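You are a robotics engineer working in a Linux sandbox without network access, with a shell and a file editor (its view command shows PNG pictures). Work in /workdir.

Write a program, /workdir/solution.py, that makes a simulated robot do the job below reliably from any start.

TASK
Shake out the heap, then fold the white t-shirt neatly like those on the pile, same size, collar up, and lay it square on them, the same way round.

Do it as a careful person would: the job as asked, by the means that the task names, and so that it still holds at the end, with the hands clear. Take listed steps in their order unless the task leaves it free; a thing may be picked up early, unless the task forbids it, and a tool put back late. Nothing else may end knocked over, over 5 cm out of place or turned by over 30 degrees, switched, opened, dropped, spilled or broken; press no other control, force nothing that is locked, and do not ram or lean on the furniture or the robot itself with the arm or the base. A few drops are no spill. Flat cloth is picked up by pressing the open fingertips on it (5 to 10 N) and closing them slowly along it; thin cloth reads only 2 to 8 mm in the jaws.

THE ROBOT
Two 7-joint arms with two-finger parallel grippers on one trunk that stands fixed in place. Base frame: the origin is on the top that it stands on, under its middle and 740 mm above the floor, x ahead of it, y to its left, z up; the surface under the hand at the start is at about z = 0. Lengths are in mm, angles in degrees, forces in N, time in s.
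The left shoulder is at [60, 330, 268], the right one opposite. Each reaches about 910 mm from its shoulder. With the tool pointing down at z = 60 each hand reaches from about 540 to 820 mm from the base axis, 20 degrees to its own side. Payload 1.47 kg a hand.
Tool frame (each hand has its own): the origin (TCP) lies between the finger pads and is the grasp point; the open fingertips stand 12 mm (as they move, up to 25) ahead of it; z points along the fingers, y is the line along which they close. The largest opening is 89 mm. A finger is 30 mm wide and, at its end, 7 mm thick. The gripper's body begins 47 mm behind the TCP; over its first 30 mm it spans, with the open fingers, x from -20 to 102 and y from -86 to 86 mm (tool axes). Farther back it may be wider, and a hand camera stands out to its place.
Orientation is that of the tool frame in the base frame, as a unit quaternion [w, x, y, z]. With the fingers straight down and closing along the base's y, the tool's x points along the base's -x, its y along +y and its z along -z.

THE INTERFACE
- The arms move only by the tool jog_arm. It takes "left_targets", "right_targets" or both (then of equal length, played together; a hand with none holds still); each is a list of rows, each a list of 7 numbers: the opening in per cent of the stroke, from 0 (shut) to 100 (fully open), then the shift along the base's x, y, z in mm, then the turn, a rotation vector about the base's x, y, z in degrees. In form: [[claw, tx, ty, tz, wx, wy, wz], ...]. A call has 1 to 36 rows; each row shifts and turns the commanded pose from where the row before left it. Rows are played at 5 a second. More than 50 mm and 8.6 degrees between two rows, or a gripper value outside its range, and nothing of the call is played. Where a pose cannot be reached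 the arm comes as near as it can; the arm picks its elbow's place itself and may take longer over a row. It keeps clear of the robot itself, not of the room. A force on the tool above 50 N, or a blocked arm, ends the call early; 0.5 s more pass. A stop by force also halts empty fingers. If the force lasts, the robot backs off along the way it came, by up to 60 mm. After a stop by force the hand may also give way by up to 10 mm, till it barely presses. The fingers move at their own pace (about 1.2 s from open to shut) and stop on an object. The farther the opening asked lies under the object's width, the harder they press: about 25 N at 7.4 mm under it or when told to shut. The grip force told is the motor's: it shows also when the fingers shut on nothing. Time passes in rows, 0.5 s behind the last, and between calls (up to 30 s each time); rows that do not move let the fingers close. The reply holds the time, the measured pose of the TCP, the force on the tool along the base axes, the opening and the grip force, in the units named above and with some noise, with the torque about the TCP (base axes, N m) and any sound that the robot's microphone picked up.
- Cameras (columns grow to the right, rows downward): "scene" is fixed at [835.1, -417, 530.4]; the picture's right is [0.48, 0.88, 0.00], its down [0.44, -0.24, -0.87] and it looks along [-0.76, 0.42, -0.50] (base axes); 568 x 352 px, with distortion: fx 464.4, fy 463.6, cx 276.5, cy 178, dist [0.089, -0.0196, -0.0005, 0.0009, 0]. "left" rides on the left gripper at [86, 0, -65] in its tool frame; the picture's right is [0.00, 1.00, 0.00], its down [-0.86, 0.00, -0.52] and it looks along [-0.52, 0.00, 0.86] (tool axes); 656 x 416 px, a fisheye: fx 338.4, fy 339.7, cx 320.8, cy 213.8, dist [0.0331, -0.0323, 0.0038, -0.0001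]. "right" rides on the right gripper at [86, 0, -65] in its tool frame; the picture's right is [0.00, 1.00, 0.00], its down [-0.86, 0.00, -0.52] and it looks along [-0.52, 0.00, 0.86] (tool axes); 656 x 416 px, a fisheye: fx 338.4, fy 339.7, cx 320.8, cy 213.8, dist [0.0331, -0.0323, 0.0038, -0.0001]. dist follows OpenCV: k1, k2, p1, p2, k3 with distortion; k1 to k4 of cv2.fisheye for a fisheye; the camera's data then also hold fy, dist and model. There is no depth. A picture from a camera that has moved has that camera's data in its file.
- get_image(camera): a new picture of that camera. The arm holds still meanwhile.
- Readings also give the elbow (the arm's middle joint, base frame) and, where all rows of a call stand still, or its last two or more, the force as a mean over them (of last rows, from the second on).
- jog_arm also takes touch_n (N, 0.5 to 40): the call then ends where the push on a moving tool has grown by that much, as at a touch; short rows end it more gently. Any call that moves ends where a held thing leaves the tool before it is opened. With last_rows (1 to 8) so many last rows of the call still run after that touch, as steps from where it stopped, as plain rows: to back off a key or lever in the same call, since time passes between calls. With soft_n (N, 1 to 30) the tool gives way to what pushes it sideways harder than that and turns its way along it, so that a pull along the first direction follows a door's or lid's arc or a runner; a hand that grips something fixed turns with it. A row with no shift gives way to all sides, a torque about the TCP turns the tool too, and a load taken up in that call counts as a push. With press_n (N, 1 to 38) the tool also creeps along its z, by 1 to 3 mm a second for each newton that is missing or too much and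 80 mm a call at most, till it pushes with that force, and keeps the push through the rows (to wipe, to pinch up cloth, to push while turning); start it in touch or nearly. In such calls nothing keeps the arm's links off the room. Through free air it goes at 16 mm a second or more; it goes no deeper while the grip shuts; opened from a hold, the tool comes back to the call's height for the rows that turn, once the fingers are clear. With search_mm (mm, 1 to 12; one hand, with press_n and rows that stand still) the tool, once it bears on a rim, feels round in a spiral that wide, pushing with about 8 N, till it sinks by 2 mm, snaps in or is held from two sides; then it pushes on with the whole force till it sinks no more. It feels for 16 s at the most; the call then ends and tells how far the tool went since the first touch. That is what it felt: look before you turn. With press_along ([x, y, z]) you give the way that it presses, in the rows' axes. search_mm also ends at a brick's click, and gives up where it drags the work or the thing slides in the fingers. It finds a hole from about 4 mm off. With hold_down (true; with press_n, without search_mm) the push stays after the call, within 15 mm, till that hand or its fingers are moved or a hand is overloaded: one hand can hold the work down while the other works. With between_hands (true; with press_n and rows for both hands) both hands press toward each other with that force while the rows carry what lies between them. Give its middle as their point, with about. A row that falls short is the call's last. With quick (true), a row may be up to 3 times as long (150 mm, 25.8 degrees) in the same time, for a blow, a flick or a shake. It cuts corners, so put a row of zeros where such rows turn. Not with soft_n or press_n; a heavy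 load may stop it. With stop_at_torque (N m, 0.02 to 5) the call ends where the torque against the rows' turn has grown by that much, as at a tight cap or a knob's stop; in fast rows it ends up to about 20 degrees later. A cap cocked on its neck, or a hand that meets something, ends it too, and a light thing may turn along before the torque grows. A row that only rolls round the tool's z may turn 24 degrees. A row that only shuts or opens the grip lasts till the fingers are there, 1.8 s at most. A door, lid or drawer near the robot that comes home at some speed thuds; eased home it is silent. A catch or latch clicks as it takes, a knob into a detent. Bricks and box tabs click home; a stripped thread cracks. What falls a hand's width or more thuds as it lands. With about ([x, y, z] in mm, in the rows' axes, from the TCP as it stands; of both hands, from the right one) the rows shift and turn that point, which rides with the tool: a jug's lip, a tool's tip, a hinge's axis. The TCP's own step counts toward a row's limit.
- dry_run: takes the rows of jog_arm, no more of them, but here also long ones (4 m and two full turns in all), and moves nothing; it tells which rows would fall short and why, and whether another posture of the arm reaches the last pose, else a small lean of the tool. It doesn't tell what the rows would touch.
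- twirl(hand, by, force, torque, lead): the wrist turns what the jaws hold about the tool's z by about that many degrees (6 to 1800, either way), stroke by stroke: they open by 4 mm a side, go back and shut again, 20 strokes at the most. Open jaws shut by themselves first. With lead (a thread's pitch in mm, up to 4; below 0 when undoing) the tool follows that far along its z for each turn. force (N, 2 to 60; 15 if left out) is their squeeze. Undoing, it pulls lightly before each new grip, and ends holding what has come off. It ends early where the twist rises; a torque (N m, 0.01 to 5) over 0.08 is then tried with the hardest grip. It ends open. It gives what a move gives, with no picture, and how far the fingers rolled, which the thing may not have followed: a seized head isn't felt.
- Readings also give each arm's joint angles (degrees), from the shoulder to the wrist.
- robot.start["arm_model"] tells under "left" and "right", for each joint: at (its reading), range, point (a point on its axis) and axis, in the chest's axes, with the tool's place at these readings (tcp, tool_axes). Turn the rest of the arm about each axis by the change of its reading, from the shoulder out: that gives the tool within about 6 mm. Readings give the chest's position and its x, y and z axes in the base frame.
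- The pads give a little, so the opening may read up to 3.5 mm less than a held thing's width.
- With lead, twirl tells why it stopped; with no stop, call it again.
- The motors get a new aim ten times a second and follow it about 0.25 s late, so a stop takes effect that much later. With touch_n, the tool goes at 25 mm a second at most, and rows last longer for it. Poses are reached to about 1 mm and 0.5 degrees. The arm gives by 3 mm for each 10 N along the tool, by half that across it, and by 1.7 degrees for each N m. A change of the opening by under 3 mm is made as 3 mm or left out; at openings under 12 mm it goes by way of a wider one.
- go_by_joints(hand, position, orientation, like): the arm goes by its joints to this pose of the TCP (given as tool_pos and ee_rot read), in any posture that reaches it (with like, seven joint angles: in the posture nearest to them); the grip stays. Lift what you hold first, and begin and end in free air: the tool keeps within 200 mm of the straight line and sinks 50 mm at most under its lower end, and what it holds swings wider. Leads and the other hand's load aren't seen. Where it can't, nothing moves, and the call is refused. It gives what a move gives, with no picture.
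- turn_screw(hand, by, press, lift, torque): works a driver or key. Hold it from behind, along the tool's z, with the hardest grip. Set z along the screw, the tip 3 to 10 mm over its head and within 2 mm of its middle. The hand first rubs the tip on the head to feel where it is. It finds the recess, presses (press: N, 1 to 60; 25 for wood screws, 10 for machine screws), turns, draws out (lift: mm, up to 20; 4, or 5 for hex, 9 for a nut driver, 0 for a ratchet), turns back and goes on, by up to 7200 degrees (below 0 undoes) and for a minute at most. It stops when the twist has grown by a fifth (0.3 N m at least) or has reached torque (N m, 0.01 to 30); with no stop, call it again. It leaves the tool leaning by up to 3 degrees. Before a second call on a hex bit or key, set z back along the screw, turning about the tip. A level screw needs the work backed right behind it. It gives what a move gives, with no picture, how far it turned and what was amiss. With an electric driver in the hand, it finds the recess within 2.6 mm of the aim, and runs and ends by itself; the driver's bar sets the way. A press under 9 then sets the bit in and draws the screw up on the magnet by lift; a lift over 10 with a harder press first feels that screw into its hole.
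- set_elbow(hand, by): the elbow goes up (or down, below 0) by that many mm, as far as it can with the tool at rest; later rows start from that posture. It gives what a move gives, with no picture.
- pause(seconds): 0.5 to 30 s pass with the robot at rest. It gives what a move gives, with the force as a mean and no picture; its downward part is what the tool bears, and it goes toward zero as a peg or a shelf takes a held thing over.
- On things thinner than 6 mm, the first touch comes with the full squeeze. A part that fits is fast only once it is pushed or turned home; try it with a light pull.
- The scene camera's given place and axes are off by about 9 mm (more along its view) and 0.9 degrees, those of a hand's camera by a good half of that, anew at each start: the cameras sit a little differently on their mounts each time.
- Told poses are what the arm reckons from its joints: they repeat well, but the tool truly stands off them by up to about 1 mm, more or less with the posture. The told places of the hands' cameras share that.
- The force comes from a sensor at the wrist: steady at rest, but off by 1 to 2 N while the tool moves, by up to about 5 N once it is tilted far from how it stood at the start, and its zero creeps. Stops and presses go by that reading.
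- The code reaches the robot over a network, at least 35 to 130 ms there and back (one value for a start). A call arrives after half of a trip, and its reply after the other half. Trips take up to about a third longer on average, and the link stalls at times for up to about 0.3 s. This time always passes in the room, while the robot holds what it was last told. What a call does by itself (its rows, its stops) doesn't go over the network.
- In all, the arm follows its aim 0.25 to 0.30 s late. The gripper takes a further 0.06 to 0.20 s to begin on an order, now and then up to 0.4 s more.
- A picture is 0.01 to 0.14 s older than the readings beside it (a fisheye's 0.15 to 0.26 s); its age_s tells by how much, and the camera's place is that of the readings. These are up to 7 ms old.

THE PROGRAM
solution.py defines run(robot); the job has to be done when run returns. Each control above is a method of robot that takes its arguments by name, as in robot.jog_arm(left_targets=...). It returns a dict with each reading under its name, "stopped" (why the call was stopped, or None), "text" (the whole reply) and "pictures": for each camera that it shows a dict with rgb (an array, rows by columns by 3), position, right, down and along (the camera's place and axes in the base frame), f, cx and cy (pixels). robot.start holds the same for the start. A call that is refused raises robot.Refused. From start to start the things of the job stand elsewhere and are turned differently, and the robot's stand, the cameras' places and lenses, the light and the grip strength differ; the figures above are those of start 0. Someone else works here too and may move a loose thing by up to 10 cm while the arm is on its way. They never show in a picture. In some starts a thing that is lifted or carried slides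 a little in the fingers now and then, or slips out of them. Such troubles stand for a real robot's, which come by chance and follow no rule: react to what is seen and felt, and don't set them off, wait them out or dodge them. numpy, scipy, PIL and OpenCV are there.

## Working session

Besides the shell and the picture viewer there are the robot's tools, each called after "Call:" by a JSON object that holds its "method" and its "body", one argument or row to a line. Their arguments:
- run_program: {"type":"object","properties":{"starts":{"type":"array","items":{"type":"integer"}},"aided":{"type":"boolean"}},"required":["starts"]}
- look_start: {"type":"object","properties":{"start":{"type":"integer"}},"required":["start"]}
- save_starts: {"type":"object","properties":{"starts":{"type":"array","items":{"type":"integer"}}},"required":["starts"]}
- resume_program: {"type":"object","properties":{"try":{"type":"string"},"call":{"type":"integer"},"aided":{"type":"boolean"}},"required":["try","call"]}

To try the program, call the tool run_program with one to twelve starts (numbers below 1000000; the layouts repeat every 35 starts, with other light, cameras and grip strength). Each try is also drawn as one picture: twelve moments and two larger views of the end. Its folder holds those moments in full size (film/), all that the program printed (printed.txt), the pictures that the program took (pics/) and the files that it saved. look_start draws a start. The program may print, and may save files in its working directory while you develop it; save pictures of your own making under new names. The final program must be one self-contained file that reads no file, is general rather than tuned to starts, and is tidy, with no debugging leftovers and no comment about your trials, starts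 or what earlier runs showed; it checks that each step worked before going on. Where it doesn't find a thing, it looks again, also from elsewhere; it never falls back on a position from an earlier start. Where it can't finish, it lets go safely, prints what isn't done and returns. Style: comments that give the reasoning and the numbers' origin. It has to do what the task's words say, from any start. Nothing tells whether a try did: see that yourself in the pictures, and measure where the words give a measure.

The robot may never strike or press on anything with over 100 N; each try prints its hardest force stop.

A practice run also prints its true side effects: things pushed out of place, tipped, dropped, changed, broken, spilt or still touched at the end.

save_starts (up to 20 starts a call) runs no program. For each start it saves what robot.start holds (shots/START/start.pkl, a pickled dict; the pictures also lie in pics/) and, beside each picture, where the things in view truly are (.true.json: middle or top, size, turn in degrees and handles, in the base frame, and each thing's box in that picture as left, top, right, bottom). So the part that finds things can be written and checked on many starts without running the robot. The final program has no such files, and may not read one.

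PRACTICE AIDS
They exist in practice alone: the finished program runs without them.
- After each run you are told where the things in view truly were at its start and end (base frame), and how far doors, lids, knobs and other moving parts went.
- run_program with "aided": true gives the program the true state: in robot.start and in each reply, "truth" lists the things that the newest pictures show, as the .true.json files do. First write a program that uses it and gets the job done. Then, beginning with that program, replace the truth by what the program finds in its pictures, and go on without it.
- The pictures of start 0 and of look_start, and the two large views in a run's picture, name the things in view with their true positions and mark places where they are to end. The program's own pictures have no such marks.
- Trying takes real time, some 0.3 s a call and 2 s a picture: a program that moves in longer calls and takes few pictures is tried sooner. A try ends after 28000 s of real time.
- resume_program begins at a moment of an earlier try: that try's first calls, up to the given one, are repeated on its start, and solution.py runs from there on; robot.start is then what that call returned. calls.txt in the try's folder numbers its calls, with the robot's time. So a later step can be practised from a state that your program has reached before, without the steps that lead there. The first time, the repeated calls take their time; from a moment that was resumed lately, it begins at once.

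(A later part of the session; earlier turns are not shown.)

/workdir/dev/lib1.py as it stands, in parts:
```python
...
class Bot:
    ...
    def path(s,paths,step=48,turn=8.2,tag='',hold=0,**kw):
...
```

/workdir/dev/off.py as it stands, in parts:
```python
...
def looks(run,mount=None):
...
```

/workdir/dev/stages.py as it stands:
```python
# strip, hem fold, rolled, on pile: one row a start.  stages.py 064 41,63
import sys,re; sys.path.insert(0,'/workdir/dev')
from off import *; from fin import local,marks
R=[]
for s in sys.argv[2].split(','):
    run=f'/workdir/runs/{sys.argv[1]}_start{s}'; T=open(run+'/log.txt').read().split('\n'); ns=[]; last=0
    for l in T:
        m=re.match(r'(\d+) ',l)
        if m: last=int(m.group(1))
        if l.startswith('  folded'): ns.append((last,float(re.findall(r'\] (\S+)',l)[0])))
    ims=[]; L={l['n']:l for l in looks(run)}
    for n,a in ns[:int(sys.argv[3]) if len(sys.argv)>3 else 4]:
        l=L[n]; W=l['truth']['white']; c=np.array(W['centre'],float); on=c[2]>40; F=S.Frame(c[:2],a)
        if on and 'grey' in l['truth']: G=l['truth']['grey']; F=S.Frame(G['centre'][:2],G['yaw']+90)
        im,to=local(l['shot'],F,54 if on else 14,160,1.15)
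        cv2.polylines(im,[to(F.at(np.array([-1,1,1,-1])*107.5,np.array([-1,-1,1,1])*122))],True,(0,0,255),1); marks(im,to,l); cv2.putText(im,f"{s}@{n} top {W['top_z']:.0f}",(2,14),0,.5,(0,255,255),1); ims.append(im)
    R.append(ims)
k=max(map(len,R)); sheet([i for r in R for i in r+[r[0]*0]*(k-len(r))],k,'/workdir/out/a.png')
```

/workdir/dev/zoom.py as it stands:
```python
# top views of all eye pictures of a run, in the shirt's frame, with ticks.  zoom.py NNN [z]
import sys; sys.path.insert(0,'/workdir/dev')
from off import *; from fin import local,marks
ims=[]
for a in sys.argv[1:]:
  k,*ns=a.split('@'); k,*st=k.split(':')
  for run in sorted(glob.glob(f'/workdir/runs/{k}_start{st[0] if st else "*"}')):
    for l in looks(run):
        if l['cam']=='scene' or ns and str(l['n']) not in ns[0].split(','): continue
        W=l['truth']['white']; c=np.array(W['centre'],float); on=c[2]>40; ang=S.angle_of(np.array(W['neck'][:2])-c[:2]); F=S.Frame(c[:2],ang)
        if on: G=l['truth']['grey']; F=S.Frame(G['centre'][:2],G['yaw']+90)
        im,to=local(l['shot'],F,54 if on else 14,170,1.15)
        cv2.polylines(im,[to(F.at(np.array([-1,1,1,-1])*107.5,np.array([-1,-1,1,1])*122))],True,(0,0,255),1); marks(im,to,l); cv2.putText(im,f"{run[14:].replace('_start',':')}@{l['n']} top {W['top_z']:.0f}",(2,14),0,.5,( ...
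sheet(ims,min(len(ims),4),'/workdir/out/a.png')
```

```bash
cd /workdir; cat dev/rooms.py | head -70; cat dev/logp.py; grep -n "lay to" runs/064_start41/log.txt | sed -n 5,5p; cat dev/ed.py; cat dev/off.py
```

```text
from off import *
def from_dict(C):
    R=S.Room.__new__(S.Room); un=lambda b:np.unpackbits(np.frombuffer(b,np.uint8))[:S.MIDDLE.size].reshape(S.MIDDLE.shape)>0
    R.table=un(C['table']); R.on_table=S.depth_in(R.table); b=un(C['basket']); R.off_basket=-S.depth_in(b) if b.any() else np.full(b.shape,999.); R.walls=[(np.array(o),x) for o,x in C['walls']]; R.shunned=[]; R.places=R.stations=R.landings=None
    p=C['pile']; R.set_pile(S.Pile(S.Frame(p[0],p[1]),p[2],p[3],np.array(p[4]),p[5])); return R
def room_of(s):
    f=sorted(glob.glob(f'/workdir/runs/*_start{s}/room.pkl'))
    if f: return from_dict(pickle.load(open(f[0],'rb')))
    L=looks(f'/workdir/runs/015_start{s}'); eye=L[-1]['cam']; first=[l for l in L if l['cam']==eye][0]['shot'].remounted(L[-1]['mount'])
    room=S.Room([L[-2]['shot'],L[-1]['shot'],first]); room.set_pile(S.find_pile(S.Map(L[-2]['shot'],40,room.table),room.table) or S.find_pile(S.Map(first,40,room.table),room.table)); return room
def room_key(a):
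    if ':' not in str(a): return room_of(int(a))
    k,s=a.split(':'); return from_dict(pickle.load(open(f'/workdir/runs/{k}_start{s}/room.pkl','rb')))
def room_map(room,label=''):
    im=np.zeros(S.MIDDLE.shape+(3,),np.uint8); im[room.table]=70; im[room.free>0]=110; im[room.workable>0]=150; im[room.off_basket<0]=(200,120,0); im[room.off_pile<0]=(0,160,0)
    for o,d in room.walls: im[np.abs(S.GRID@o-d)<2]=(0,0,255)
    dot(im,room.pile.frame.at(0,100),(255,255,255),4)
    for h in S.HANDS: dot(im,S.SHOULDER[h],(255,255,255),32)
    return im
def fin_map(im,label):
    im=np.ascontiguousarray(im[60:560][::-1,::-1]); cv2.putText(im,label,(5,25),0,.9,(0,255,255),2); return cv2.resize(im,None,fx=.55,fy=.55,interpolation=cv2.INTER_AREA)
def room_key(a):
    if ':' not in str(a): return from_dict(pickle.load(open('/workdir/dev/rooms.pkl','rb'))[int(a)])
    k,s=a.split(':'); return from_dict(pickle.load(open(f'/workdir/runs/{k}_start{s}/room.pkl','rb')))
def explain(f,room):
    g=S.LEAST_GAP; S.LEAST_GAP=-45
    try: p=f()
    finally: S.LEAST_GAP=g
    if not p: return 'none'
    T=S.tracks_through(p.over,[p.start,*p.stops]); return round(p.worth),why(T,room)


# ---- development only: log of calls with truth
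import time as _time, pickle as _pickle
_T0 = _time.time(); _LOG = open('log.txt', 'w'); TRUTH = {}; _N = [0]; _SAVED = []
def _i(v): return str([round(float(x)) for x in np.ravel(v)]).replace(' ', '')
def say(*a): print(*[_i(x) if isinstance(x, np.ndarray) else (round(x, 2) if isinstance(x, float) else x) for x in a], file=_LOG, flush=True)
def _truth(r):
    for t in r.get('truth', []): TRUTH[t['name'].split()[-2] if 'shirt' in t['name'] else t['name']] = t
_call = Arms.call
def _logged(self, control, **k):
    import inspect
    if not _N[0]: _truth(self.robot.start)
    who = [f.function for f in inspect.stack()[1:7] if f.function not in ('jog', 'move', 'call', 'set_claws', 'picture', 'run', '<module>')][:2]
    try: r = _call(self, control, **k)
    except Exception as e:
        say('REFUSED', control, who, str(e)[:300]); raise
    _N[0] += 1; _truth(r); R = self.reading
    if control == 'get_image':
        W = TRUTH.get('white')
        say(f"{_N[0]} t={R['time']:.0f} pic {k['camera']}", *(['own', _i(W['own_corners'][0]), _i(W['own_corners'][1]), _i(W['own_corners'][2]), _i(W['own_corners'][3]), 'neck', _i(W['neck']), 'top', W['top_z']] if W and 'own_corners' in W else []))
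        _SAVED.append(dict(n=_N[0], cam=k['camera'], truth=dict(TRUTH), poses=self.poses()))
        _pickle.dump(_SAVED, open('looks.pkl', 'wb'))
    else:
        say(f"{_N[0]} [{_time.time()-_T0:.0f}] t={R['time']:.0f} {'<'.join(who)}", *[f"{h[0].upper()}{_i(self.pose(h))} w{R[h+'_width']} F{_i(R[h+'_contact_force'])} e{norm(elbow_up(h,self.pose(h)[None])[0][0]-R[h+'_elbow']):.0f}" for h in HANDS], r['stopped'] or '', *[l[:80] for l in r['text'].split('\n') if 'out of reach' in l])
    return r
Arms.call = _logged

_shot = Job.shot
def _shot2(self, hand):
    s = _shot(self, hand); _SAVED[-1]['mount'] = self.mount[hand].copy(); _pickle.dump(_SAVED, open('looks.pkl', 'wb')); return s
Job.shot = _shot2

_survey = Job.survey
def _survey2(self):
    _survey(self); R = self.room; P = R.pile; G = TRUTH.get('grey')
    _pickle.dump(dict(eye=self.eye, mount=self.mount[self.eye].tolist(), table=np.packbits(R.table).tobytes(), basket=np.packbits(R.off_basket < 0).tobytes(), walls=[(o.tolist(), float(d)) for o, d in R.walls],
        pile=(P.frame.origin.tolist(), P.frame.angle, float(P.width), float(P.length), P.ink.tolist(), float(P.light))), open('room.pkl', 'wb'))
    say('surveyed', P.frame.origin, P.frame.angle, float(P.width), float(P.length), *(['err', P.frame.origin - G['centre'][:2], float(wrap(P.frame.angle - G['yaw'] - 90))] if G else []), 'walls', [(round(float(angle_of(o))), round(d)) for o, d in R.walls])
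Job.survey = _survey2
103:lay to [272,284] 140.0
def sub(f,a,b):
    f='/workdir/src/'+f; s=open(f).read(); assert s.count(a)==1,(f,s.count(a),a); open(f,'w').write(s.replace(a,b))
def cut(f,a,b,new):
    f='/workdir/src/'+f; s=open(f).read(); i=s.index(a); k=s.index(b,i) if b else len(s); open(f,'w').write(s[:i]+new+s[k:])
B,V,R,C,M,P,A,J,U='10_base.py 20_vision.py 30_room.py 35_cloth.py 40_model.py 45_plans.py 50_arms.py 70_job.py 80_run.py'.split()
import sys,glob,pickle,json,numpy as np,cv2,types,os
sys.path.insert(0,'/workdir/dev')
from cam import load; from sheet import sheet
S=types.ModuleType('S'); exec(compile(''.join(open(f).read() for f in sorted(glob.glob('/workdir/src/*.py'))),'ALL','exec'),S.__dict__)
def looks(run,mount=None):
    L=pickle.load(open(run+'/looks.pkl','rb'))
    fs=[f for f in sorted(glob.glob(run+'/pics/*.png')) if not os.path.basename(f).startswith('000')]
    assert len(fs)>=len(L),(len(fs),len(L))
    fs=fs[-len(L):] if len(fs)>len(L) else fs
    for l,f in zip(L,fs):
        l['file']=f
        if l['cam']!='scene':
            m=l.get('mount',np.zeros(6)) if mount is None else mount[l['cam']]
            l['shot']=S.Shot(load(f),l['poses'],l['cam'],m)
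    return L
def crop(im,box):
    x0,x1,y0,y1=box; g=S.GRID[0,0]
    return im[int((x0-g[0])/2):int((x1-g[0])/2),int((y0-g[1])/2):int((y1-g[1])/2)]
def colour(shot,z=0,dim=True):
    c,seen=shot.from_above(z); im=(np.exp(c)-4).clip(0,255).astype(np.uint8)[:,:,::-1].copy()
    if dim: im[~seen]//=3
    return im
def px(p): return np.round((np.asarray(p)-S.GRID[0,0])[...,::-1]/2).astype(np.int32)
def poly(im,P,c,closed=True): cv2.polylines(im,[px(P)],closed,c,1)
def dot(im,p,c,r=3): cv2.circle(im,px(p[:2]).tolist(),r,c,-1)
def cont(im,m,c): cv2.drawContours(im,cv2.findContours(m.astype(np.uint8),cv2.RETR_LIST,cv2.CHAIN_APPROX_NONE)[0],-1,c,1)
NAMES='u1 u2 elb f1 f2 f3 wr fl g190 g140 b+ b- cam fin+ fin-'.split()
def why(tracks,room,post=None):
    out=[]; B={}
    for h in S.HANDS:
        P=tracks[h]; e,w,sp=post[h] if post else S.elbow_up(h,P); b=S.arm_balls(h,P,e,w); B[h]=b; fl,z=b[...,:2],b[...,2]
        if len(P)<2: continue
        G={'mast':S.norm(fl)-S.MAST_RADIUS,'room':room.gap(fl,z),'pile':room.over_pile(fl,z)}
        c=np.hypot(S.norm(fl-S.SHOULDER[h][:2]),np.maximum(z-268,0))-68; c[:,:7]=np.inf; G['own']=c
        G['other']=np.hypot(S.norm(fl-S.SHOULDER[S.OTHER[h]][:2]),np.maximum(z-380,0))-np.interp(z,[100,220],[68,108])
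        zz=z.copy(); zz[:,-2:]=999; G['table']=zz
        for n,g in G.items():
            g=g-S.BALL_RADII; i,k=np.unravel_index(g.argmin(),g.shape); out.append((g.min(),f'{h[0]}:{n}:{NAMES[k]}@{i}/{len(P)}'))
        i=sp.argmin(); out.append((sp[i]+7,f'{h[0]}:limit@{i}/{len(P)}{P[i].round().astype(int).tolist()}'))
    g=S.norm(B['left'][:,:,None]-B['right'][:,None])-S.BALLS_APART; i,a,b=np.unravel_index(g.argmin(),g.shape); out.append((g.min(),f'pair:{NAMES[a]}-{NAMES[b]}@{i}/{len(g)}'))
    return [f'{g:.0f} {n}' for g,n in sorted(out) if g<=5]
```

```bash
cd /workdir; export OMP_NUM_THREADS=1; python3 dev/zoom.py 064:63@117,135,151,167,186 064:66@177,192,208; sed -n 150,245p runs/064_start63/log.txt | grep -n "stack\|pinch\|carry\|folded" | cut -c1-220 | tail -32
```

```text
28:145 [2023] t=335 pinch<handle L[331,114,30,143,8,10] w30.7 F[0,0,0] e1 R[456,18,32,143,-4,18] w30.4 F[0,0,3] e8 
29:146 [2038] t=336 rise<pinch L[329,116,127,143,7,10] w30.7 F[1,0,0] e8 R[453,16,125,143,-4,18] w30.4 F[0,0,1] e3 
35:  folded [446,137] 234.0 197.0 235.0 ends [113,117] out 9.01 fill 0.91 ink 283 [-8,-15] widths [194,194,194,197,199,201,196,192,169]
38:stack None -42.14
39:  pinch -42.14 ('l', [459, 18, 48, 154, -7, 17]) ('r', [327, 109, 48, 144, 18, 1])
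42:156 [2075] t=356 pinch<handle L[471,10,136,154,-8,17] w74.1 F[1,-1,0] e2 R[315,118,137,144,18,1] w74.1 F[0,0,1] e2 
43:157 [2077] t=357 pinch<handle L[460,17,48,154,-7,17] w74.1 F[0,0,1] e3 R[326,109,47,144,18,1] w74.1 F[0,0,0] e4 
44:158 [2093] t=359 pinch<handle L[460,17,30,154,-7,17] w74.1 F[-1,0,3] e3 R[326,110,30,144,18,1] w74.4 F[-1,-2,5] e4 
45:159 [2108] t=361 pinch<handle L[459,15,28,154,-7,16] w74.9 F[-2,-1,6] e3 R[326,110,29,144,18,1] w74.9 F[-1,-3,7] e5 
46:160 [2225] t=366 pinch<handle L[462,17,30,154,-7,17] w3.9 F[0,0,7] e2 R[327,110,30,144,18,2] w4.7 F[-1,-1,7] e6 
47:161 [2269] t=369 pinch<handle L[462,17,32,154,-7,17] w30.7 F[1,0,2] e2 R[327,110,32,144,18,2] w30.7 F[0,0,3] e5 
48:162 [2277] t=370 rise<pinch L[459,18,125,154,-7,17] w30.7 F[0,-1,0] e3 R[326,108,125,144,18,2] w30.7 F[0,0,1] e2 
54:  folded [447,137] 232.77 197.0 235.0 ends [109,114] out 9.48 fill 0.91 ink 353 [-6,-15] widths [194,198,198,197,198,201,195,191,165]
57:stack None -26.49
58:  pinch -26.49 ('l', [331, 118, 48, 133, 9, 8]) ('r', [462, 24, 48, 153, -7, 17])
61:172 [2301] t=390 pinch<handle L[319,126,136,133,9,8] w84.0 F[0,0,0] e9 R[474,15,136,153,-7,17] w83.7 F[0,0,0] e3 
62:173 [2302] t=391 pinch<handle L[330,118,48,133,9,8] w84.0 F[0,0,0] e3 R[462,24,48,153,-7,17] w83.7 F[0,0,0] e7 
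63:174 [2314] t=393 pinch<handle L[330,118,28,133,9,8] w84.0 F[0,0,0] e2 R[462,25,28,153,-7,17] w83.7 F[0,0,1] e8 
64:175 [2334] t=395 pinch<handle L[329,116,21,132,9,8] w85.5 F[-4,0,8] e2 R[462,25,27,153,-7,17] w84.8 F[-2,-1,7] e8 
65:176 [2392] t=398 pinch<handle L[332,116,32,133,9,8] w6.8 F[1,0,7] e1 R[463,28,33,153,-7,18] w6.8 F[1,2,8] e10 
66:177 [2479] t=402 carry<handle L[108,87,145,200,-5,11] w6.5 F[1,0,0] e99 R[248,168,145,220,-18,0] w6.0 F[0,0,0] e31 
68:179 [2542] t=406 carry<handle L[160,-3,31,200,8,-3] w6.5 F[2,2,8] e1 R[300,82,38,220,-2,-25] w5.7 F[-3,-2,16] e23 
76:  folded [218,79] 304.63 230.0 194.0 ends [88,111] out 24.03 fill 0.81 ink 378 [-19,0] widths [94,194,208,214,232,234,230,213,147]
79:stack -0.57 -0.57
80:  pinch -0.57 ('l', [336, 78, 48, 225, -8, 9]) ('r', [189, -51, 48, 215, -18, 2])
83:191 [2660] t=429 pinch<handle L[347,88,136,225,-8,8] w58.0 F[0,-1,0] e1 R[178,-61,137,215,-18,2] w58.0 F[0,0,0] e2 
84:192 [2667] t=430 pinch<handle L[336,77,48,225,-8,9] w58.0 F[0,0,1] e2 R[190,-52,47,215,-18,2] w58.0 F[0,0,0] e1 
85:193 [2691] t=432 pinch<handle L[336,78,30,225,-8,9] w58.0 F[0,0,2] e2 R[190,-52,31,214,-18,1] w58.5 F[-1,-4,8] e0 
86:194 [2715] t=434 pinch<handle L[338,76,27,225,-8,8] w58.8 F[0,0,7] e2 R[190,-52,31,214,-18,1] w58.8 F[-1,-4,8] e0 
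87:195 [2748] t=437 pinch<handle L[337,77,33,224,-9,9] w6.5 F[0,0,8] e2 R[190,-51,31,215,-18,2] w7.3 F[0,0,6] e0 
88:196 [2794] t=439 pinch<handle L[337,76,36,224,-9,9] w30.7 F[0,-1,1] e2 R[190,-50,32,215,-18,2] w30.7 F[0,0,1] e1 
89:197 [2810] t=440 rise<pinch L[336,78,125,224,-9,9] w31.2 F[-1,0,0] e1 R[189,-53,127,215,-18,2] w30.7 F[0,0,0] e1 
```

View /workdir/out/a.png

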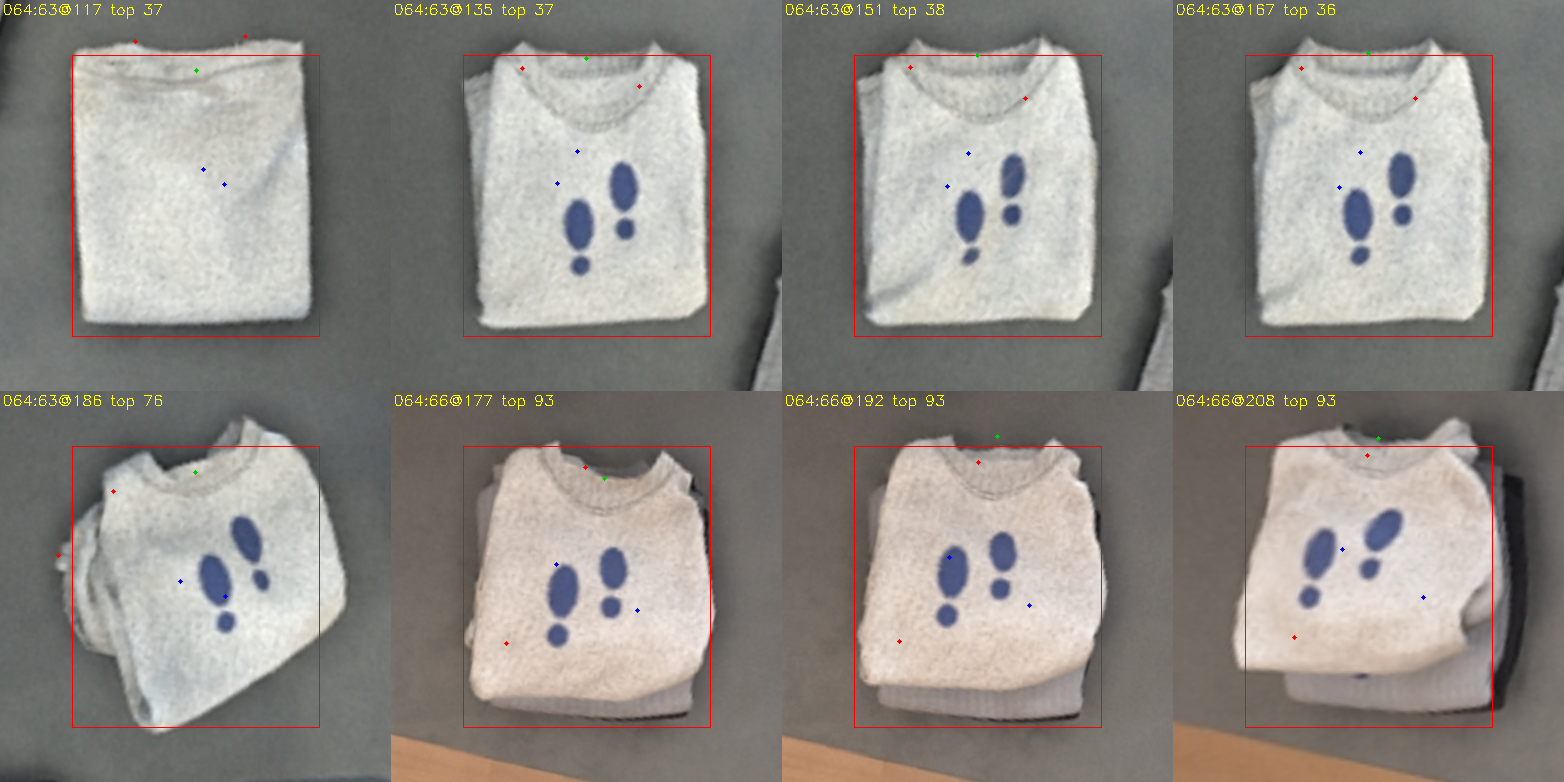

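```bash
cd /workdir; awk '/^19[3-9] /,/^246 /' runs/064_start66/log.txt | cut -c1-190 | grep -v "go_by_joints\|hold_eye"; python3 - <<'E'
import sys; sys.path.insert(0,'/workdir/dev')
from off import *
for l in looks('/workdir/runs/064_start66'):
    if l['n']>170 and l['n']<300: G=l['truth']['grey']; print(l['n'],G['centre'],G['yaw'])
E
```

```text
196 [2866] t=429 pinch<handle L[370,-367,176,99,8,-19] w74.1 F[0,0,0] e2 R[400,-552,176,99,4,1] w73.4 F[0,0,0] e1 
197 [2872] t=430 pinch<handle L[371,-380,87,99,6,-13] w74.1 F[0,0,0] e2 R[397,-538,87,99,4,1] w73.4 F[0,0,0] e1 
198 [2894] t=432 pinch<handle L[372,-381,66,99,6,-13] w74.1 F[0,0,0] e2 R[397,-537,69,99,4,1] w74.1 F[0,0,2] e0 
199 [2926] t=434 pinch<handle L[374,-382,59,99,7,-14] w75.1 F[1,1,5] e2 R[398,-538,65,99,5,1] w74.8 F[1,2,6] e1 
200 [2971] t=436 pinch<handle L[378,-382,69,99,8,-14] w11.2 F[1,-1,3] e2 R[402,-539,75,99,5,1] w20.1 F[1,1,5] e1 stopped in row 1 (left hand): the force on the tool passed its limit at 50 N 
TROUBLE ^^^^^^^^^^^^^^
  File "solution.py", line 1348, in set_claws
    self.jog({hand: [STILL] for hand in hands}, **options)
    ~~~~~~~~^^^^^^^^^^^^^^^^^^^^^^^^^^^^^^^^^^^^^^^^^^^^^^
  File "solution.py", line 1344, in jog
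    raise Trouble(f"a move ended early ({reply['stopped'] or 'out of reach'})")
<run_path>.Trouble: a move ended early (stopped in row 1 (left hand): the force on the tool passed its limit at 50 N (the readings are from after the stop); the commanded pose is now the mea

201 [3012] t=439 set_down<_run_code L[376,-382,67,99,8,-14] w44.9 F[0,0,0] e1 R[402,-540,76,100,5,1] w44.9 F[0,0,1] e1 
202 [3026] t=440 rise<set_down L[376,-381,131,99,10,-19] w44.9 F[0,0,0] e3 R[401,-538,132,100,5,1] w44.9 F[0,0,0] e1 
208 t=450 pic right own [371,-475,43] [539,-504,43] [482,-402,46] [456,-479,62] neck [355,-469,17] top 93.0
state 0.51 []
lay to [432,300] 80.0
  pinch -55.46 ('r', [338, -436, 42, 232, 17, 22])
210 [3061] t=457 pinch<lay L[380,329,520,180,5,0] w44.9 F[0,0,0] e0 R[338,-436,130,232,17,22] w43.9 F[0,0,0] e15 
211 [3071] t=458 pinch<lay L[380,329,520,180,5,0] w44.9 F[0,0,0] e0 R[339,-438,45,232,17,21] w44.5 F[-3,1,10] e5 
212 [3092] t=460 pinch<lay L[380,329,520,180,5,0] w44.9 F[0,0,0] e0 R[339,-438,45,232,17,21] w43.9 F[-2,-1,7] e6 
213 [3104] t=461 pinch<lay L[380,329,520,180,5,0] w44.9 F[0,0,0] e0 R[339,-438,44,232,17,21] w0.0 F[-2,-1,8] e6 
214 [3117] t=463 pinch<lay L[380,329,520,180,5,0] w44.9 F[0,0,0] e0 R[339,-438,44,232,17,21] w30.9 F[1,0,1] e6 
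215 [3127] t=464 rise<pinch L[380,329,520,180,5,0] w44.9 F[0,0,0] e0 R[337,-436,127,232,17,22] w30.9 F[0,0,0] e20 
218 t=471 pic right own [375,-471,41] [545,-505,43] [491,-402,46] [461,-477,61] neck [359,-466,9] top 91.0
state 0.51 []
lay to [432,300] 80.0
  pinch 4.01 ('r', [582, -578, 42, 237, 0, 0])
221 [3164] t=478 pinch<lay L[380,329,520,180,5,0] w44.9 F[0,0,0] e0 R[582,-579,130,237,0,0] w51.7 F[0,0,0] e1 
222 [3173] t=479 pinch<lay L[380,329,520,180,5,0] w44.9 F[0,0,0] e0 R[582,-578,42,237,0,0] w51.7 F[0,0,0] e1 
223 [3201] t=481 pinch<lay L[380,329,520,180,5,0] w44.9 F[0,0,0] e0 R[583,-578,22,237,0,0] w52.0 F[-1,1,3] e1 
224 [3226] t=483 pinch<lay L[380,329,520,180,5,0] w44.9 F[0,0,0] e0 R[583,-578,24,237,0,0] w0.0 F[0,1,7] e2 
225 [3250] t=485 pinch<lay L[380,329,520,180,5,0] w44.9 F[0,0,0] e0 R[583,-578,25,237,0,0] w30.9 F[1,0,2] e2 
226 [3261] t=487 rise<pinch L[380,329,520,180,5,0] w44.9 F[0,0,0] e0 R[582,-578,126,237,0,0] w30.9 F[0,0,0] e2 
230 t=493 pic right own [375,-471,42] [545,-505,43] [491,-402,46] [461,-477,61] neck [358,-466,10] top 91.0
state 0.51 []
lay to [528,284] 70.0
  pinch 19.28 ('r', [567, -537, 92, 241, 0, 0])
232 [3286] t=499 pinch<lay L[380,329,520,180,5,0] w44.9 F[0,0,0] e0 R[567,-537,180,240,0,0] w59.8 F[0,0,0] e3 
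233 [3293] t=500 pinch<lay L[380,329,520,180,5,0] w44.9 F[0,0,0] e1 R[567,-536,92,240,0,0] w59.8 F[0,0,0] e4 
234 [3324] t=502 pinch<lay L[380,329,520,180,5,0] w44.9 F[0,0,0] e0 R[567,-537,76,240,0,0] w60.5 F[0,0,4] e4 
235 [3343] t=504 pinch<lay L[380,329,520,180,5,0] w44.9 F[0,0,0] e0 R[567,-537,74,241,0,0] w3.1 F[-2,2,7] e4 
236 [3379] t=508 carry<lay L[380,329,520,180,5,0] w44.9 F[0,0,0] e0 R[323,-280,606,160,-1,0] w2.7 F[0,0,-1] e20 
237 [3404] t=510 shake<lay L[381,329,520,180,5,0] w44.9 F[0,0,0] e0 R[323,-280,606,160,0,0] w2.7 F[0,0,-1] e21 
238 [3419] t=512 carry<lay L[380,330,520,180,5,0] w44.9 F[0,0,0] e0 R[381,-119,468,160,0,0] w2.7 F[0,0,-1] e43 
240 [3473] t=517 carry<lay L[380,330,520,180,5,0] w44.9 F[0,0,0] e0 R[528,285,33,160,11,14] w2.4 F[0,-1,5] e10 
241 [3489] t=520 let_go<lay L[380,330,520,180,5,0] w44.9 F[0,0,0] e0 R[529,285,36,160,11,14] w31.6 F[0,0,3] e11 
242 [3498] t=521 let_go<lay L[381,330,520,180,5,0] w44.9 F[0,0,0] e0 R[534,303,126,160,14,19] w31.6 F[0,0,-1] e10 
246 t=526 pic right own [434,104,9] [459,-14,12] [517,0,9] [490,154,26] neck [473,88,17] top 65.0
177 [483.0, -449.0, 31.0] 103.0
192 [482.0, -450.0, 31.0] 103.0
208 [483.0, -450.0, 31.0] 102.0
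218 [494.0, -448.0, 31.0] 100.0
230 [494.0, -448.0, 31.0] 100.0
246 [494.0, -448.0, 31.0] 100.0
260 [494.0, -448.0, 31.0] 100.0
278 [494.0, -448.0, 31.0] 100.0
294 [494.0, -448.0, 31.0] 100.0
```

```bash
cd /workdir; cat src/30_room.py; cat src/20_vision.py
```

```text
# ---------------------------------------------------------------- the table and what stands on it
PILE_TOP = 40.0     # two folded shirts; the cameras' fit and a touch before laying refine it


def table_outline(shots):
    """The table is the even, colourless ground; wall and floor are both warmer in tint."""
    found = np.zeros_like(MIDDLE)
    for shot in shots:
        table = MIDDLE
        for _ in range(2):      # the second pass takes the table's colour from all of it
            view = Map(shot, 0, table)
            even = np.abs(cv2.GaussianBlur(view.warmth, (0, 0), 2)) < 0.085
            parts = patches(opened(view.seen & even & (np.abs(view.light) < 0.3), 14))
            if not parts:
                raise Trouble("the table is not to be seen")
            table = max(parts, key=lambda part: (part & MIDDLE).sum())
        found |= table
    return cv2.approxPolyDP(hull(GRID[found]).astype(np.float32), 8, True)[:, 0].astype(float)


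class Pile:
    """The top shirt of the pile: its frame lies at its middle, with v toward the collar."""

    def __init__(self, frame, width, length, ink, light):
        self.frame, self.width, self.length, self.ink, self.light = frame, width, length, ink, light
        self.hand = min(HANDS, key=lambda hand: norm(frame.origin - SHOULDER[hand][:2]))

    def corners(self, margin=0.0):
        return self.frame.at(np.array([-1, 1, 1, -1]) * (self.width / 2 + margin),
                             np.array([-1, -1, 1, 1]) * (self.length / 2 + margin))


def print_dots(shot, near):
    """Middles of the dots of the pile's print, which is expected about `near`."""
    colour, seen = shot.from_above(PILE_TOP)
    area = norm(GRID - near) < 85
    if seen[area].mean() < 0.6:
        return np.zeros((0, 2))
    blueness = colour[..., 2] - colour[..., 0]
    blueness -= np.median(blueness[area & seen])
    dots = []
    for dot in patches((blueness > 0.22) & area & seen, 30):
        wider = ndi.binary_dilation(dot, iterations=2)
        if (area & seen)[wider].all():          # a dot that is cut off has no true middle
            weight = np.maximum(blueness - 0.1, 0) * wider
            dots.append(np.tensordot(weight, GRID, 2) / weight.sum())
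    return np.reshape(dots, (-1, 2))


def find_pile(view, table):
    """An evenly grey rectangle with a blue print; the print lies toward the folded end."""
    inked = ndi.binary_dilation(view.blue, iterations=3)
    for dot in patches(view.blue & table, 200):
        if dot.sum() * CELL ** 2 > 2500:        # that is the basket
            continue
        around = (norm(GRID - GRID[dot].mean(0)) < 60) & view.seen & ~inked
        if around.sum() < 1000:
            continue
        low, level, high = np.percentile(view.light[around], [20, 50, 80])
        if level < 0.12 or high - low > 0.15:   # bare table, or the folds of the heap
            continue
        cloth = view.seen & (view.light > level / 2) & (view.light < level + 0.2)
        cloth = ndi.binary_closing(cloth | (inked & (norm(GRID - GRID[dot].mean(0)) < 70)), iterations=3)
        for top in patches(opened(ndi.binary_fill_holes(cloth), 14), 30000):
            _, sides, turn = cv2.minAreaRect(outline(top).astype(np.float32))
            if not (top & dot).any() or top.sum() * CELL ** 2 < 0.85 * sides[0] * sides[1]:
                continue
            middle, ink = GRID[top].mean(0), GRID[top & view.blue].mean(0)
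            to_collar = angle_of(middle - ink)
            frame, width, length = squared(top, Frame(middle, to_collar + wrap(turn - to_collar, 90)))
            if max(width, length) < 330:
                return Pile(frame, width, length, ink, level)
    return None


def pile_under(view, white, pile):
    """The pile's frame where the white shirt covers most of it: the nearest to the known one
    that takes in all the grey that shows, and nothing of the table."""
    near = view.seen & (depth_in(white) < -6) & (norm(GRID - pile.frame.origin) < 300)
    grey = GRID[opened(near & (np.abs(view.light - pile.light) < 0.09) & (view.warmth < 0.12), 6)]
    bare = GRID[opened(near & (np.abs(view.light) < pile.light / 3), 6)]

    def moved(values):
        return Frame(pile.frame.origin + values[:2], pile.frame.angle + values[2])

    def misfit(values):
        out = [np.maximum(np.abs(u) - pile.width / 2, np.abs(v) - pile.length / 2)
               for u, v in map(moved(values).of, (grey, bare))]
        return np.concatenate([np.maximum(out[0] - 3, 0), np.maximum(-out[1] - 3, 0), values * [1, 1, 3]])

    # Shadows and the pile's sides blur its edge by up to 12 mm; only a wide strip beyond that counts.
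    say('  under', int((misfit(np.zeros(3)) > 9).sum() * CELL ** 2))
    if (misfit(np.zeros(3)) > 9).sum() * CELL ** 2 < 1200:
        return pile.frame
    return moved(least_squares(misfit, np.zeros(3), loss="soft_l1", f_scale=5).x)


def extent(mask, frame, stations, across=True):
    """Where the mask begins and ends, along u at these v (or along v at these u)."""
    run = np.arange(-600, 600.0)
    grid = (run[None], np.asarray(stations, float)[:, None])
    inside = sample(mask, frame.at(*(grid if across else grid[::-1]))) > 0.5
    met = np.where(inside.any(1), 0, np.nan)
    return met + run[inside.argmax(1)], met + run[::-1][inside[:, ::-1].argmax(1)]


def squared(mask, frame, reach=70):
    """Centres a frame on a roughly rectangular mask and turns it to its long sides."""
    stations = np.arange(-reach, reach + 1, 5.0)
    for _ in range(2):
        middle = np.mean(extent(mask, frame, stations), 0)
        met = np.isfinite(middle)
        slope, shift = np.polyfit(stations[met], middle[met], 1)
        start, end = (np.nanmedian(k) for k in extent(mask, frame, stations, across=False))
        frame = Frame(frame.at(shift, (start + end) / 2), frame.angle + np.degrees(np.arctan(slope)))
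    left, right = extent(mask, frame, stations)
    return frame, np.nanmedian(right - left), end - start


def camera_mount(sightings):
    """Fits a hand camera's true place to its sightings of the print's dots, [(shot, dots)].

    The told place is off by some 5 mm and 0.5 degrees, which makes 12 mm on the table. With
    the true one, the dots come out at the same points from wherever they are seen. Gives None
    if they don't, as when the pile was moved meanwhile."""
    first = sightings[0][1]
    start = np.column_stack([first, np.full(len(first), PILE_TOP)])
    rays = []
    for shot, dots in sightings:
        shifted = dots - dots.mean(0) + first.mean(0)
        matched = dots[norm(first[:, None] - shifted).argmin(1)]
        rays.append(unit((np.column_stack([matched, start[:, 2]]) - shot.place) @ shot.axes.T))

    def misfit(values):
        mount, rise, shifts = values[:6], values[6], values[7:].reshape(-1, 2)
        points = start + np.column_stack([shifts, np.full(len(start), rise)])
        errors = [mount / [4, 4, 9, 0.5, 0.5, 0.5], [rise / 10]]
        for (shot, _), ray in zip(sightings, rays):
            place, axes = shot.camera(mount)
            errors.append((unit((points - place) @ axes.T) - ray).ravel() / 0.002)  # 0.7 pixels
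        return np.concatenate(errors)

    fit = least_squares(misfit, np.zeros(7 + first.size))
    FITS.append(fit)
    return fit.x[:6] if np.abs(fit.fun[7:]).max() < 4 else None


FITS = []


class Room:
    """The table, the walls at its edges, the basket and the pile."""

    def __init__(self, shots):
        corners = table_outline(shots)
        self.table = painted(corners)
        self.on_table = depth_in(self.table)
        views = [Map(shot, 0, self.table) for shot in shots]
        self.walls = [wall for a, b in zip(corners, np.roll(corners, -1, 0))
                      for wall in self.wall_at(a, b, corners.mean(0), views)]
        # Nothing is known of the room behind the table, so that is shunned like a wall.
        self.walls.append((way(180), max(-corners[:, 0].min(), 115)))       # 115: the robot's own feet
        # The basket's rim is displaced outward in these maps, so its patch covers all of it.
        basket = np.zeros_like(self.table)
        for view in views:
            for patch in patches(opened(view.blue & (self.on_table > -40), 10), 5000):
                basket |= painted(hull(GRID[patch]))
        self.off_basket = -depth_in(basket) if basket.any() else np.full(basket.shape, 999.0)
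        self.off_pile = np.full(basket.shape, 999.0)
        self.pile = self.off_tall = self.free = self.airy = self.workable = None
        self.places = self.stations = self.landings = None      # see Job.plan_ahead
        self.shunned = []       # poses at which a move or a pinch has failed

    @staticmethod
    def wall_at(a, b, middle, views):
        """A wall at a long edge of the table shows as a light, slightly warm strip beyond it.

        The floor is much warmer (0.38 and up), and what lies below the table is darker."""
        outward = way(angle_of(b - a) + 90)
        outward *= np.sign((a - middle) @ outward)
        if norm(b - a) < 250 or max(SHOULDER[hand][:2] @ outward for hand in HANDS) > a @ outward - 160:
            return []           # the arms could not work with a wall that near
        beyond = np.linspace(a, b, 40)[:, None] + np.arange(20, 90, 10)[:, None] * outward
        seen, warmth, light = np.array([[sample(layer, beyond) for layer in (view.seen, view.warmth, view.light)]
                                        for view in views]).swapaxes(0, 1)
        shown = (seen > 0.5) & (warmth > 0.1)       # not so where the arms or the basket hide the edge
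        if shown.any(0).mean() < 0.35 or np.median(warmth[shown]) > 0.34 or np.median(light[shown]) < -0.08:
            return []
        return [(outward, a @ outward - 10)]        # switches stand out from it

    def set_pile(self, pile):
        """Notes the pile, and with it how much room there is (mm) at each point of the table."""
        self.pile = pile
        self.off_pile = -depth_in(painted(pile.corners(8)))
        reach = [norm(GRID - SHOULDER[hand][:2]) for hand in HANDS]
        self.off_tall = np.minimum.reduce([reach[0] - 65, reach[1] - 65, norm(GRID) - MAST_RADIUS,
                                           self.gap(GRID, 0 * reach[0])])
        # Where cloth may lie: a little of it may reach past an open edge.
        self.free = np.minimum.reduce([self.on_table + 45, self.off_pile, self.off_tall])
        # Where it may hang: over the table, in case it slips out.
        self.airy = np.minimum(self.on_table + 30, self.off_tall)
        # Where it can be pinched: an upright hand needs 70 mm round it, 100 mm next to a
        # shoulder, and reaches 715 mm.
        nearer = np.minimum(*reach)
        self.workable = np.minimum.reduce([self.on_table - 5, self.off_pile - 15, self.off_tall - 70,
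                                           nearer - 165, 715 - nearer, GRID[..., 0] - 60])

    def gap(self, flat, height):
        """Distance of points from the walls and the basket (100 mm high)."""
        basket = np.hypot(np.maximum(sample(self.off_basket, flat), 0), np.maximum(height - 100, 0))
        return np.minimum.reduce([basket] + [offset - flat @ outward for outward, offset in self.walls])

    def over_pile(self, flat, height):
        return np.hypot(np.maximum(sample(self.off_pile, flat), 0), np.maximum(height - PILE_TOP, 0))


# ---------------------------------------------------------------- pictures, as maps of the table
CELL = 2.0          # mm; about one pixel of a hand camera from the viewing height
GRID = np.stack(np.meshgrid(np.arange(-320, 1000, CELL), np.arange(-900, 900, CELL), indexing="ij"), -1)
# The table right in front of the robot, where its colour is sampled.
MIDDLE = (np.abs(GRID[..., 0] - 330) < 220) & (np.abs(GRID[..., 1]) < 380)


def sample(layer, points):
    """A map's values at points on the table."""
    at = (np.asarray(points, float) - GRID[0, 0]) / CELL
    values = ndi.map_coordinates(layer, at.reshape(-1, 2).T, output=float, order=1, mode="nearest")
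    return values.reshape(at.shape[:-1])


def painted(polygon):
    """The map that is true inside a polygon."""
    layer = np.zeros(GRID.shape[:2], np.uint8)
    corners = (np.asarray(polygon) - GRID[0, 0])[:, ::-1] / CELL
    return cv2.fillPoly(layer, [np.round(16 * corners).astype(np.int32)], 1, shift=4) > 0


def depth_in(mask):
    """Signed distance (mm) from a mask's edge, positive inside."""
    inside, outside = (cv2.distanceTransform(m.astype(np.uint8), cv2.DIST_L2, 5) for m in (mask, ~mask))
    return CELL * (inside - outside - 0.5 * np.sign(inside - outside))


def opened(mask, radius):
    """The mask without what is narrower than a disc of this radius (mm)."""
    size = 2 * int(radius / CELL) + 1
    disc = cv2.getStructuringElement(cv2.MORPH_ELLIPSE, (size, size))
    return cv2.morphologyEx(mask.astype(np.uint8), cv2.MORPH_OPEN, disc) > 0


def patches(mask, least=0.0):
    """The connected parts of at least this area (mm²), the largest first."""
    count, labels, stats, _ = cv2.connectedComponentsWithStats(mask.astype(np.uint8))
    areas = stats[1:, cv2.CC_STAT_AREA] * CELL ** 2
    return [labels == k + 1 for k in np.argsort(-areas) if areas[k] >= least]


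def outline(mask):
    """Points along the outer edge of a mask."""
    edges = cv2.findContours(mask.astype(np.uint8), cv2.RETR_EXTERNAL, cv2.CHAIN_APPROX_NONE)[0]
    return max(edges, key=len)[:, 0, ::-1] * CELL + GRID[0, 0]


def hull(points):
    return cv2.convexHull(np.asarray(points, np.float32))[:, 0].astype(float)


class Frame:
    """Axes on the table: v runs along `angle`, u to the left of it."""

    def __init__(self, origin, angle):
        self.origin, self.angle = np.asarray(origin, float), float(angle)
        self.along, self.side = way(angle), way(angle + 90)

    def at(self, u, v):
        u, v = np.broadcast_arrays(u, v)
        return self.origin + u[..., None] * self.side + v[..., None] * self.along

    def of(self, points):
        offset = np.asarray(points) - self.origin
        return offset @ self.side, offset @ self.along


class Shot:
    """A hand camera's picture. `mount` corrects the camera's told place (mm) and axes (degrees)."""

    def __init__(self, picture, poses, hand, mount):
        self.picture, self.poses, self.hand = picture, poses, hand
        self.told_axes = np.array([picture["right"], picture["down"], picture["along"]], float)
        self.place, self.axes = self.camera(mount)
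        self.clear = self.unhidden(poses)

    def camera(self, mount):
        turn = Rotation.from_rotvec(mount[3:], degrees=True).as_matrix()
        return self.picture["position"] + mount[:3] @ self.told_axes, turn @ self.told_axes

    def remounted(self, mount):
        return Shot(self.picture, self.poses, self.hand, mount)

    def pixels(self, points):
        """OpenCV's fisheye model."""
        p, k = self.picture, self.picture["dist"]
        local = (points - self.place) @ self.axes.T
        off_axis = norm(local[..., :2]) + 1e-9
        t = np.minimum(np.arctan2(off_axis, local[..., 2]), 1.3)
        bent = t * np.polyval([k[3], k[2], k[1], k[0], 1], t * t)
        return local[..., :2] * (bent / off_axis)[..., None] * [p["f"], p["fy"]] + [p["cx"], p["cy"]]

    def unhidden(self, poses):
        """The pixels that show neither the lens's rim nor the robot, which is as white as the shirt."""
        p = self.picture
        rows, columns = np.indices(p["rgb"].shape[:2])
        clear = (np.hypot(columns - p["cx"], rows - p["cy"]) < p["f"]).astype(np.uint8)
        balls = [([0, 0, z], MAST_RADIUS) for z in range(0, 400, 30)]
        for hand in HANDS:
            balls += [([*SHOULDER[hand][:2], z], 64 + z / 10) for z in range(0, 300, 30)]
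            pose = poses[hand][None]
            arm = list(zip(arm_balls(hand, pose, *elbow_up(hand, pose)[:2])[0], BALL_RADII + 6))
            balls += arm[:5] if hand == self.hand else arm
        tool = rotation(poses[self.hand])
        balls += [(tcp_at(poses[self.hand]) + tool.apply([0, side * (50 + 0.1 * back), 4 - back]), 17)
                  for side in (-1, 1) for back in range(0, 50, 8)]      # the open fingers
        for centre, radius in balls:
            centre = np.asarray(centre, float)
            if unit(centre - self.place) @ self.axes[2] > 0.3:
                size = p["f"] * np.arcsin(min(1, radius / norm(centre - self.place)))
                cv2.circle(clear, self.pixels(centre).astype(int).tolist(), int(1.1 * size), 0, -1)
        return clear

    def from_above(self, height):
        """Log colour of the plane at this height, and where that plane is in view."""
        points = np.concatenate([GRID, np.full(GRID.shape[:2] + (1,), height)], -1)
        at = self.pixels(points).astype(np.float32)
        colour = cv2.remap(self.picture["rgb"], at, None, cv2.INTER_CUBIC).astype(np.float32)
        seen = cv2.remap(self.clear, at, None, cv2.INTER_NEAREST) > 0
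        return np.log(cv2.GaussianBlur(colour, (0, 0), 0.7) + 4), seen


class Map:
    """A shot seen from above, its colours taken relative to the bare table's.

    That cancels exposure, colour cast and the fall of the light, which differ between cameras."""

    def __init__(self, shot, height, table=MIDDLE):
        self.shot, self.height = shot, height
        colour, self.seen = shot.from_above(height)
        x, y = (GRID[..., 0] - 350) / 400, GRID[..., 1] / 500
        terms = np.stack([np.ones_like(x), x, y, x * x, x * y, y * y], -1)
        used = (table & self.seen)[::4, ::4]
        known, values = terms[::4, ::4][used], colour[::4, ::4][used]
        # The table is darker than the shirts, so the fit starts from the darker samples.
        level, tint = values.mean(1), values[:, 0] - values[:, 2]
        low, high = np.percentile(level, [8, 45])
        bare = (level > low) & (level < high) & (np.abs(tint - np.median(tint)) < 0.1)
        for tolerance, order in ((0.2, 1), (0.15, 3), (0.12, 3), (0.1, 6), (0.09, 6), (0.08, 6)):
            fit = np.linalg.lstsq(known[bare, :order], values[bare], rcond=None)[0]
            bare = (np.abs(values - known[:, :order] @ fit) < tolerance).all(1)
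        relative = colour - terms @ fit
        self.light = relative.min(-1)                       # table 0, grey shirt 0.3, white shirt 0.6
        self.warmth = relative[..., 0] - relative[..., 2]   # print -0.6, basket -0.45, wall 0.2, floor 0.43
        self.blue = self.seen & (self.warmth < -0.3)
```

```bash
cd /workdir; export OMP_NUM_THREADS=1; python3 dev/stages.py 064 51,54,58,42 3
```

```text
(no output)
```

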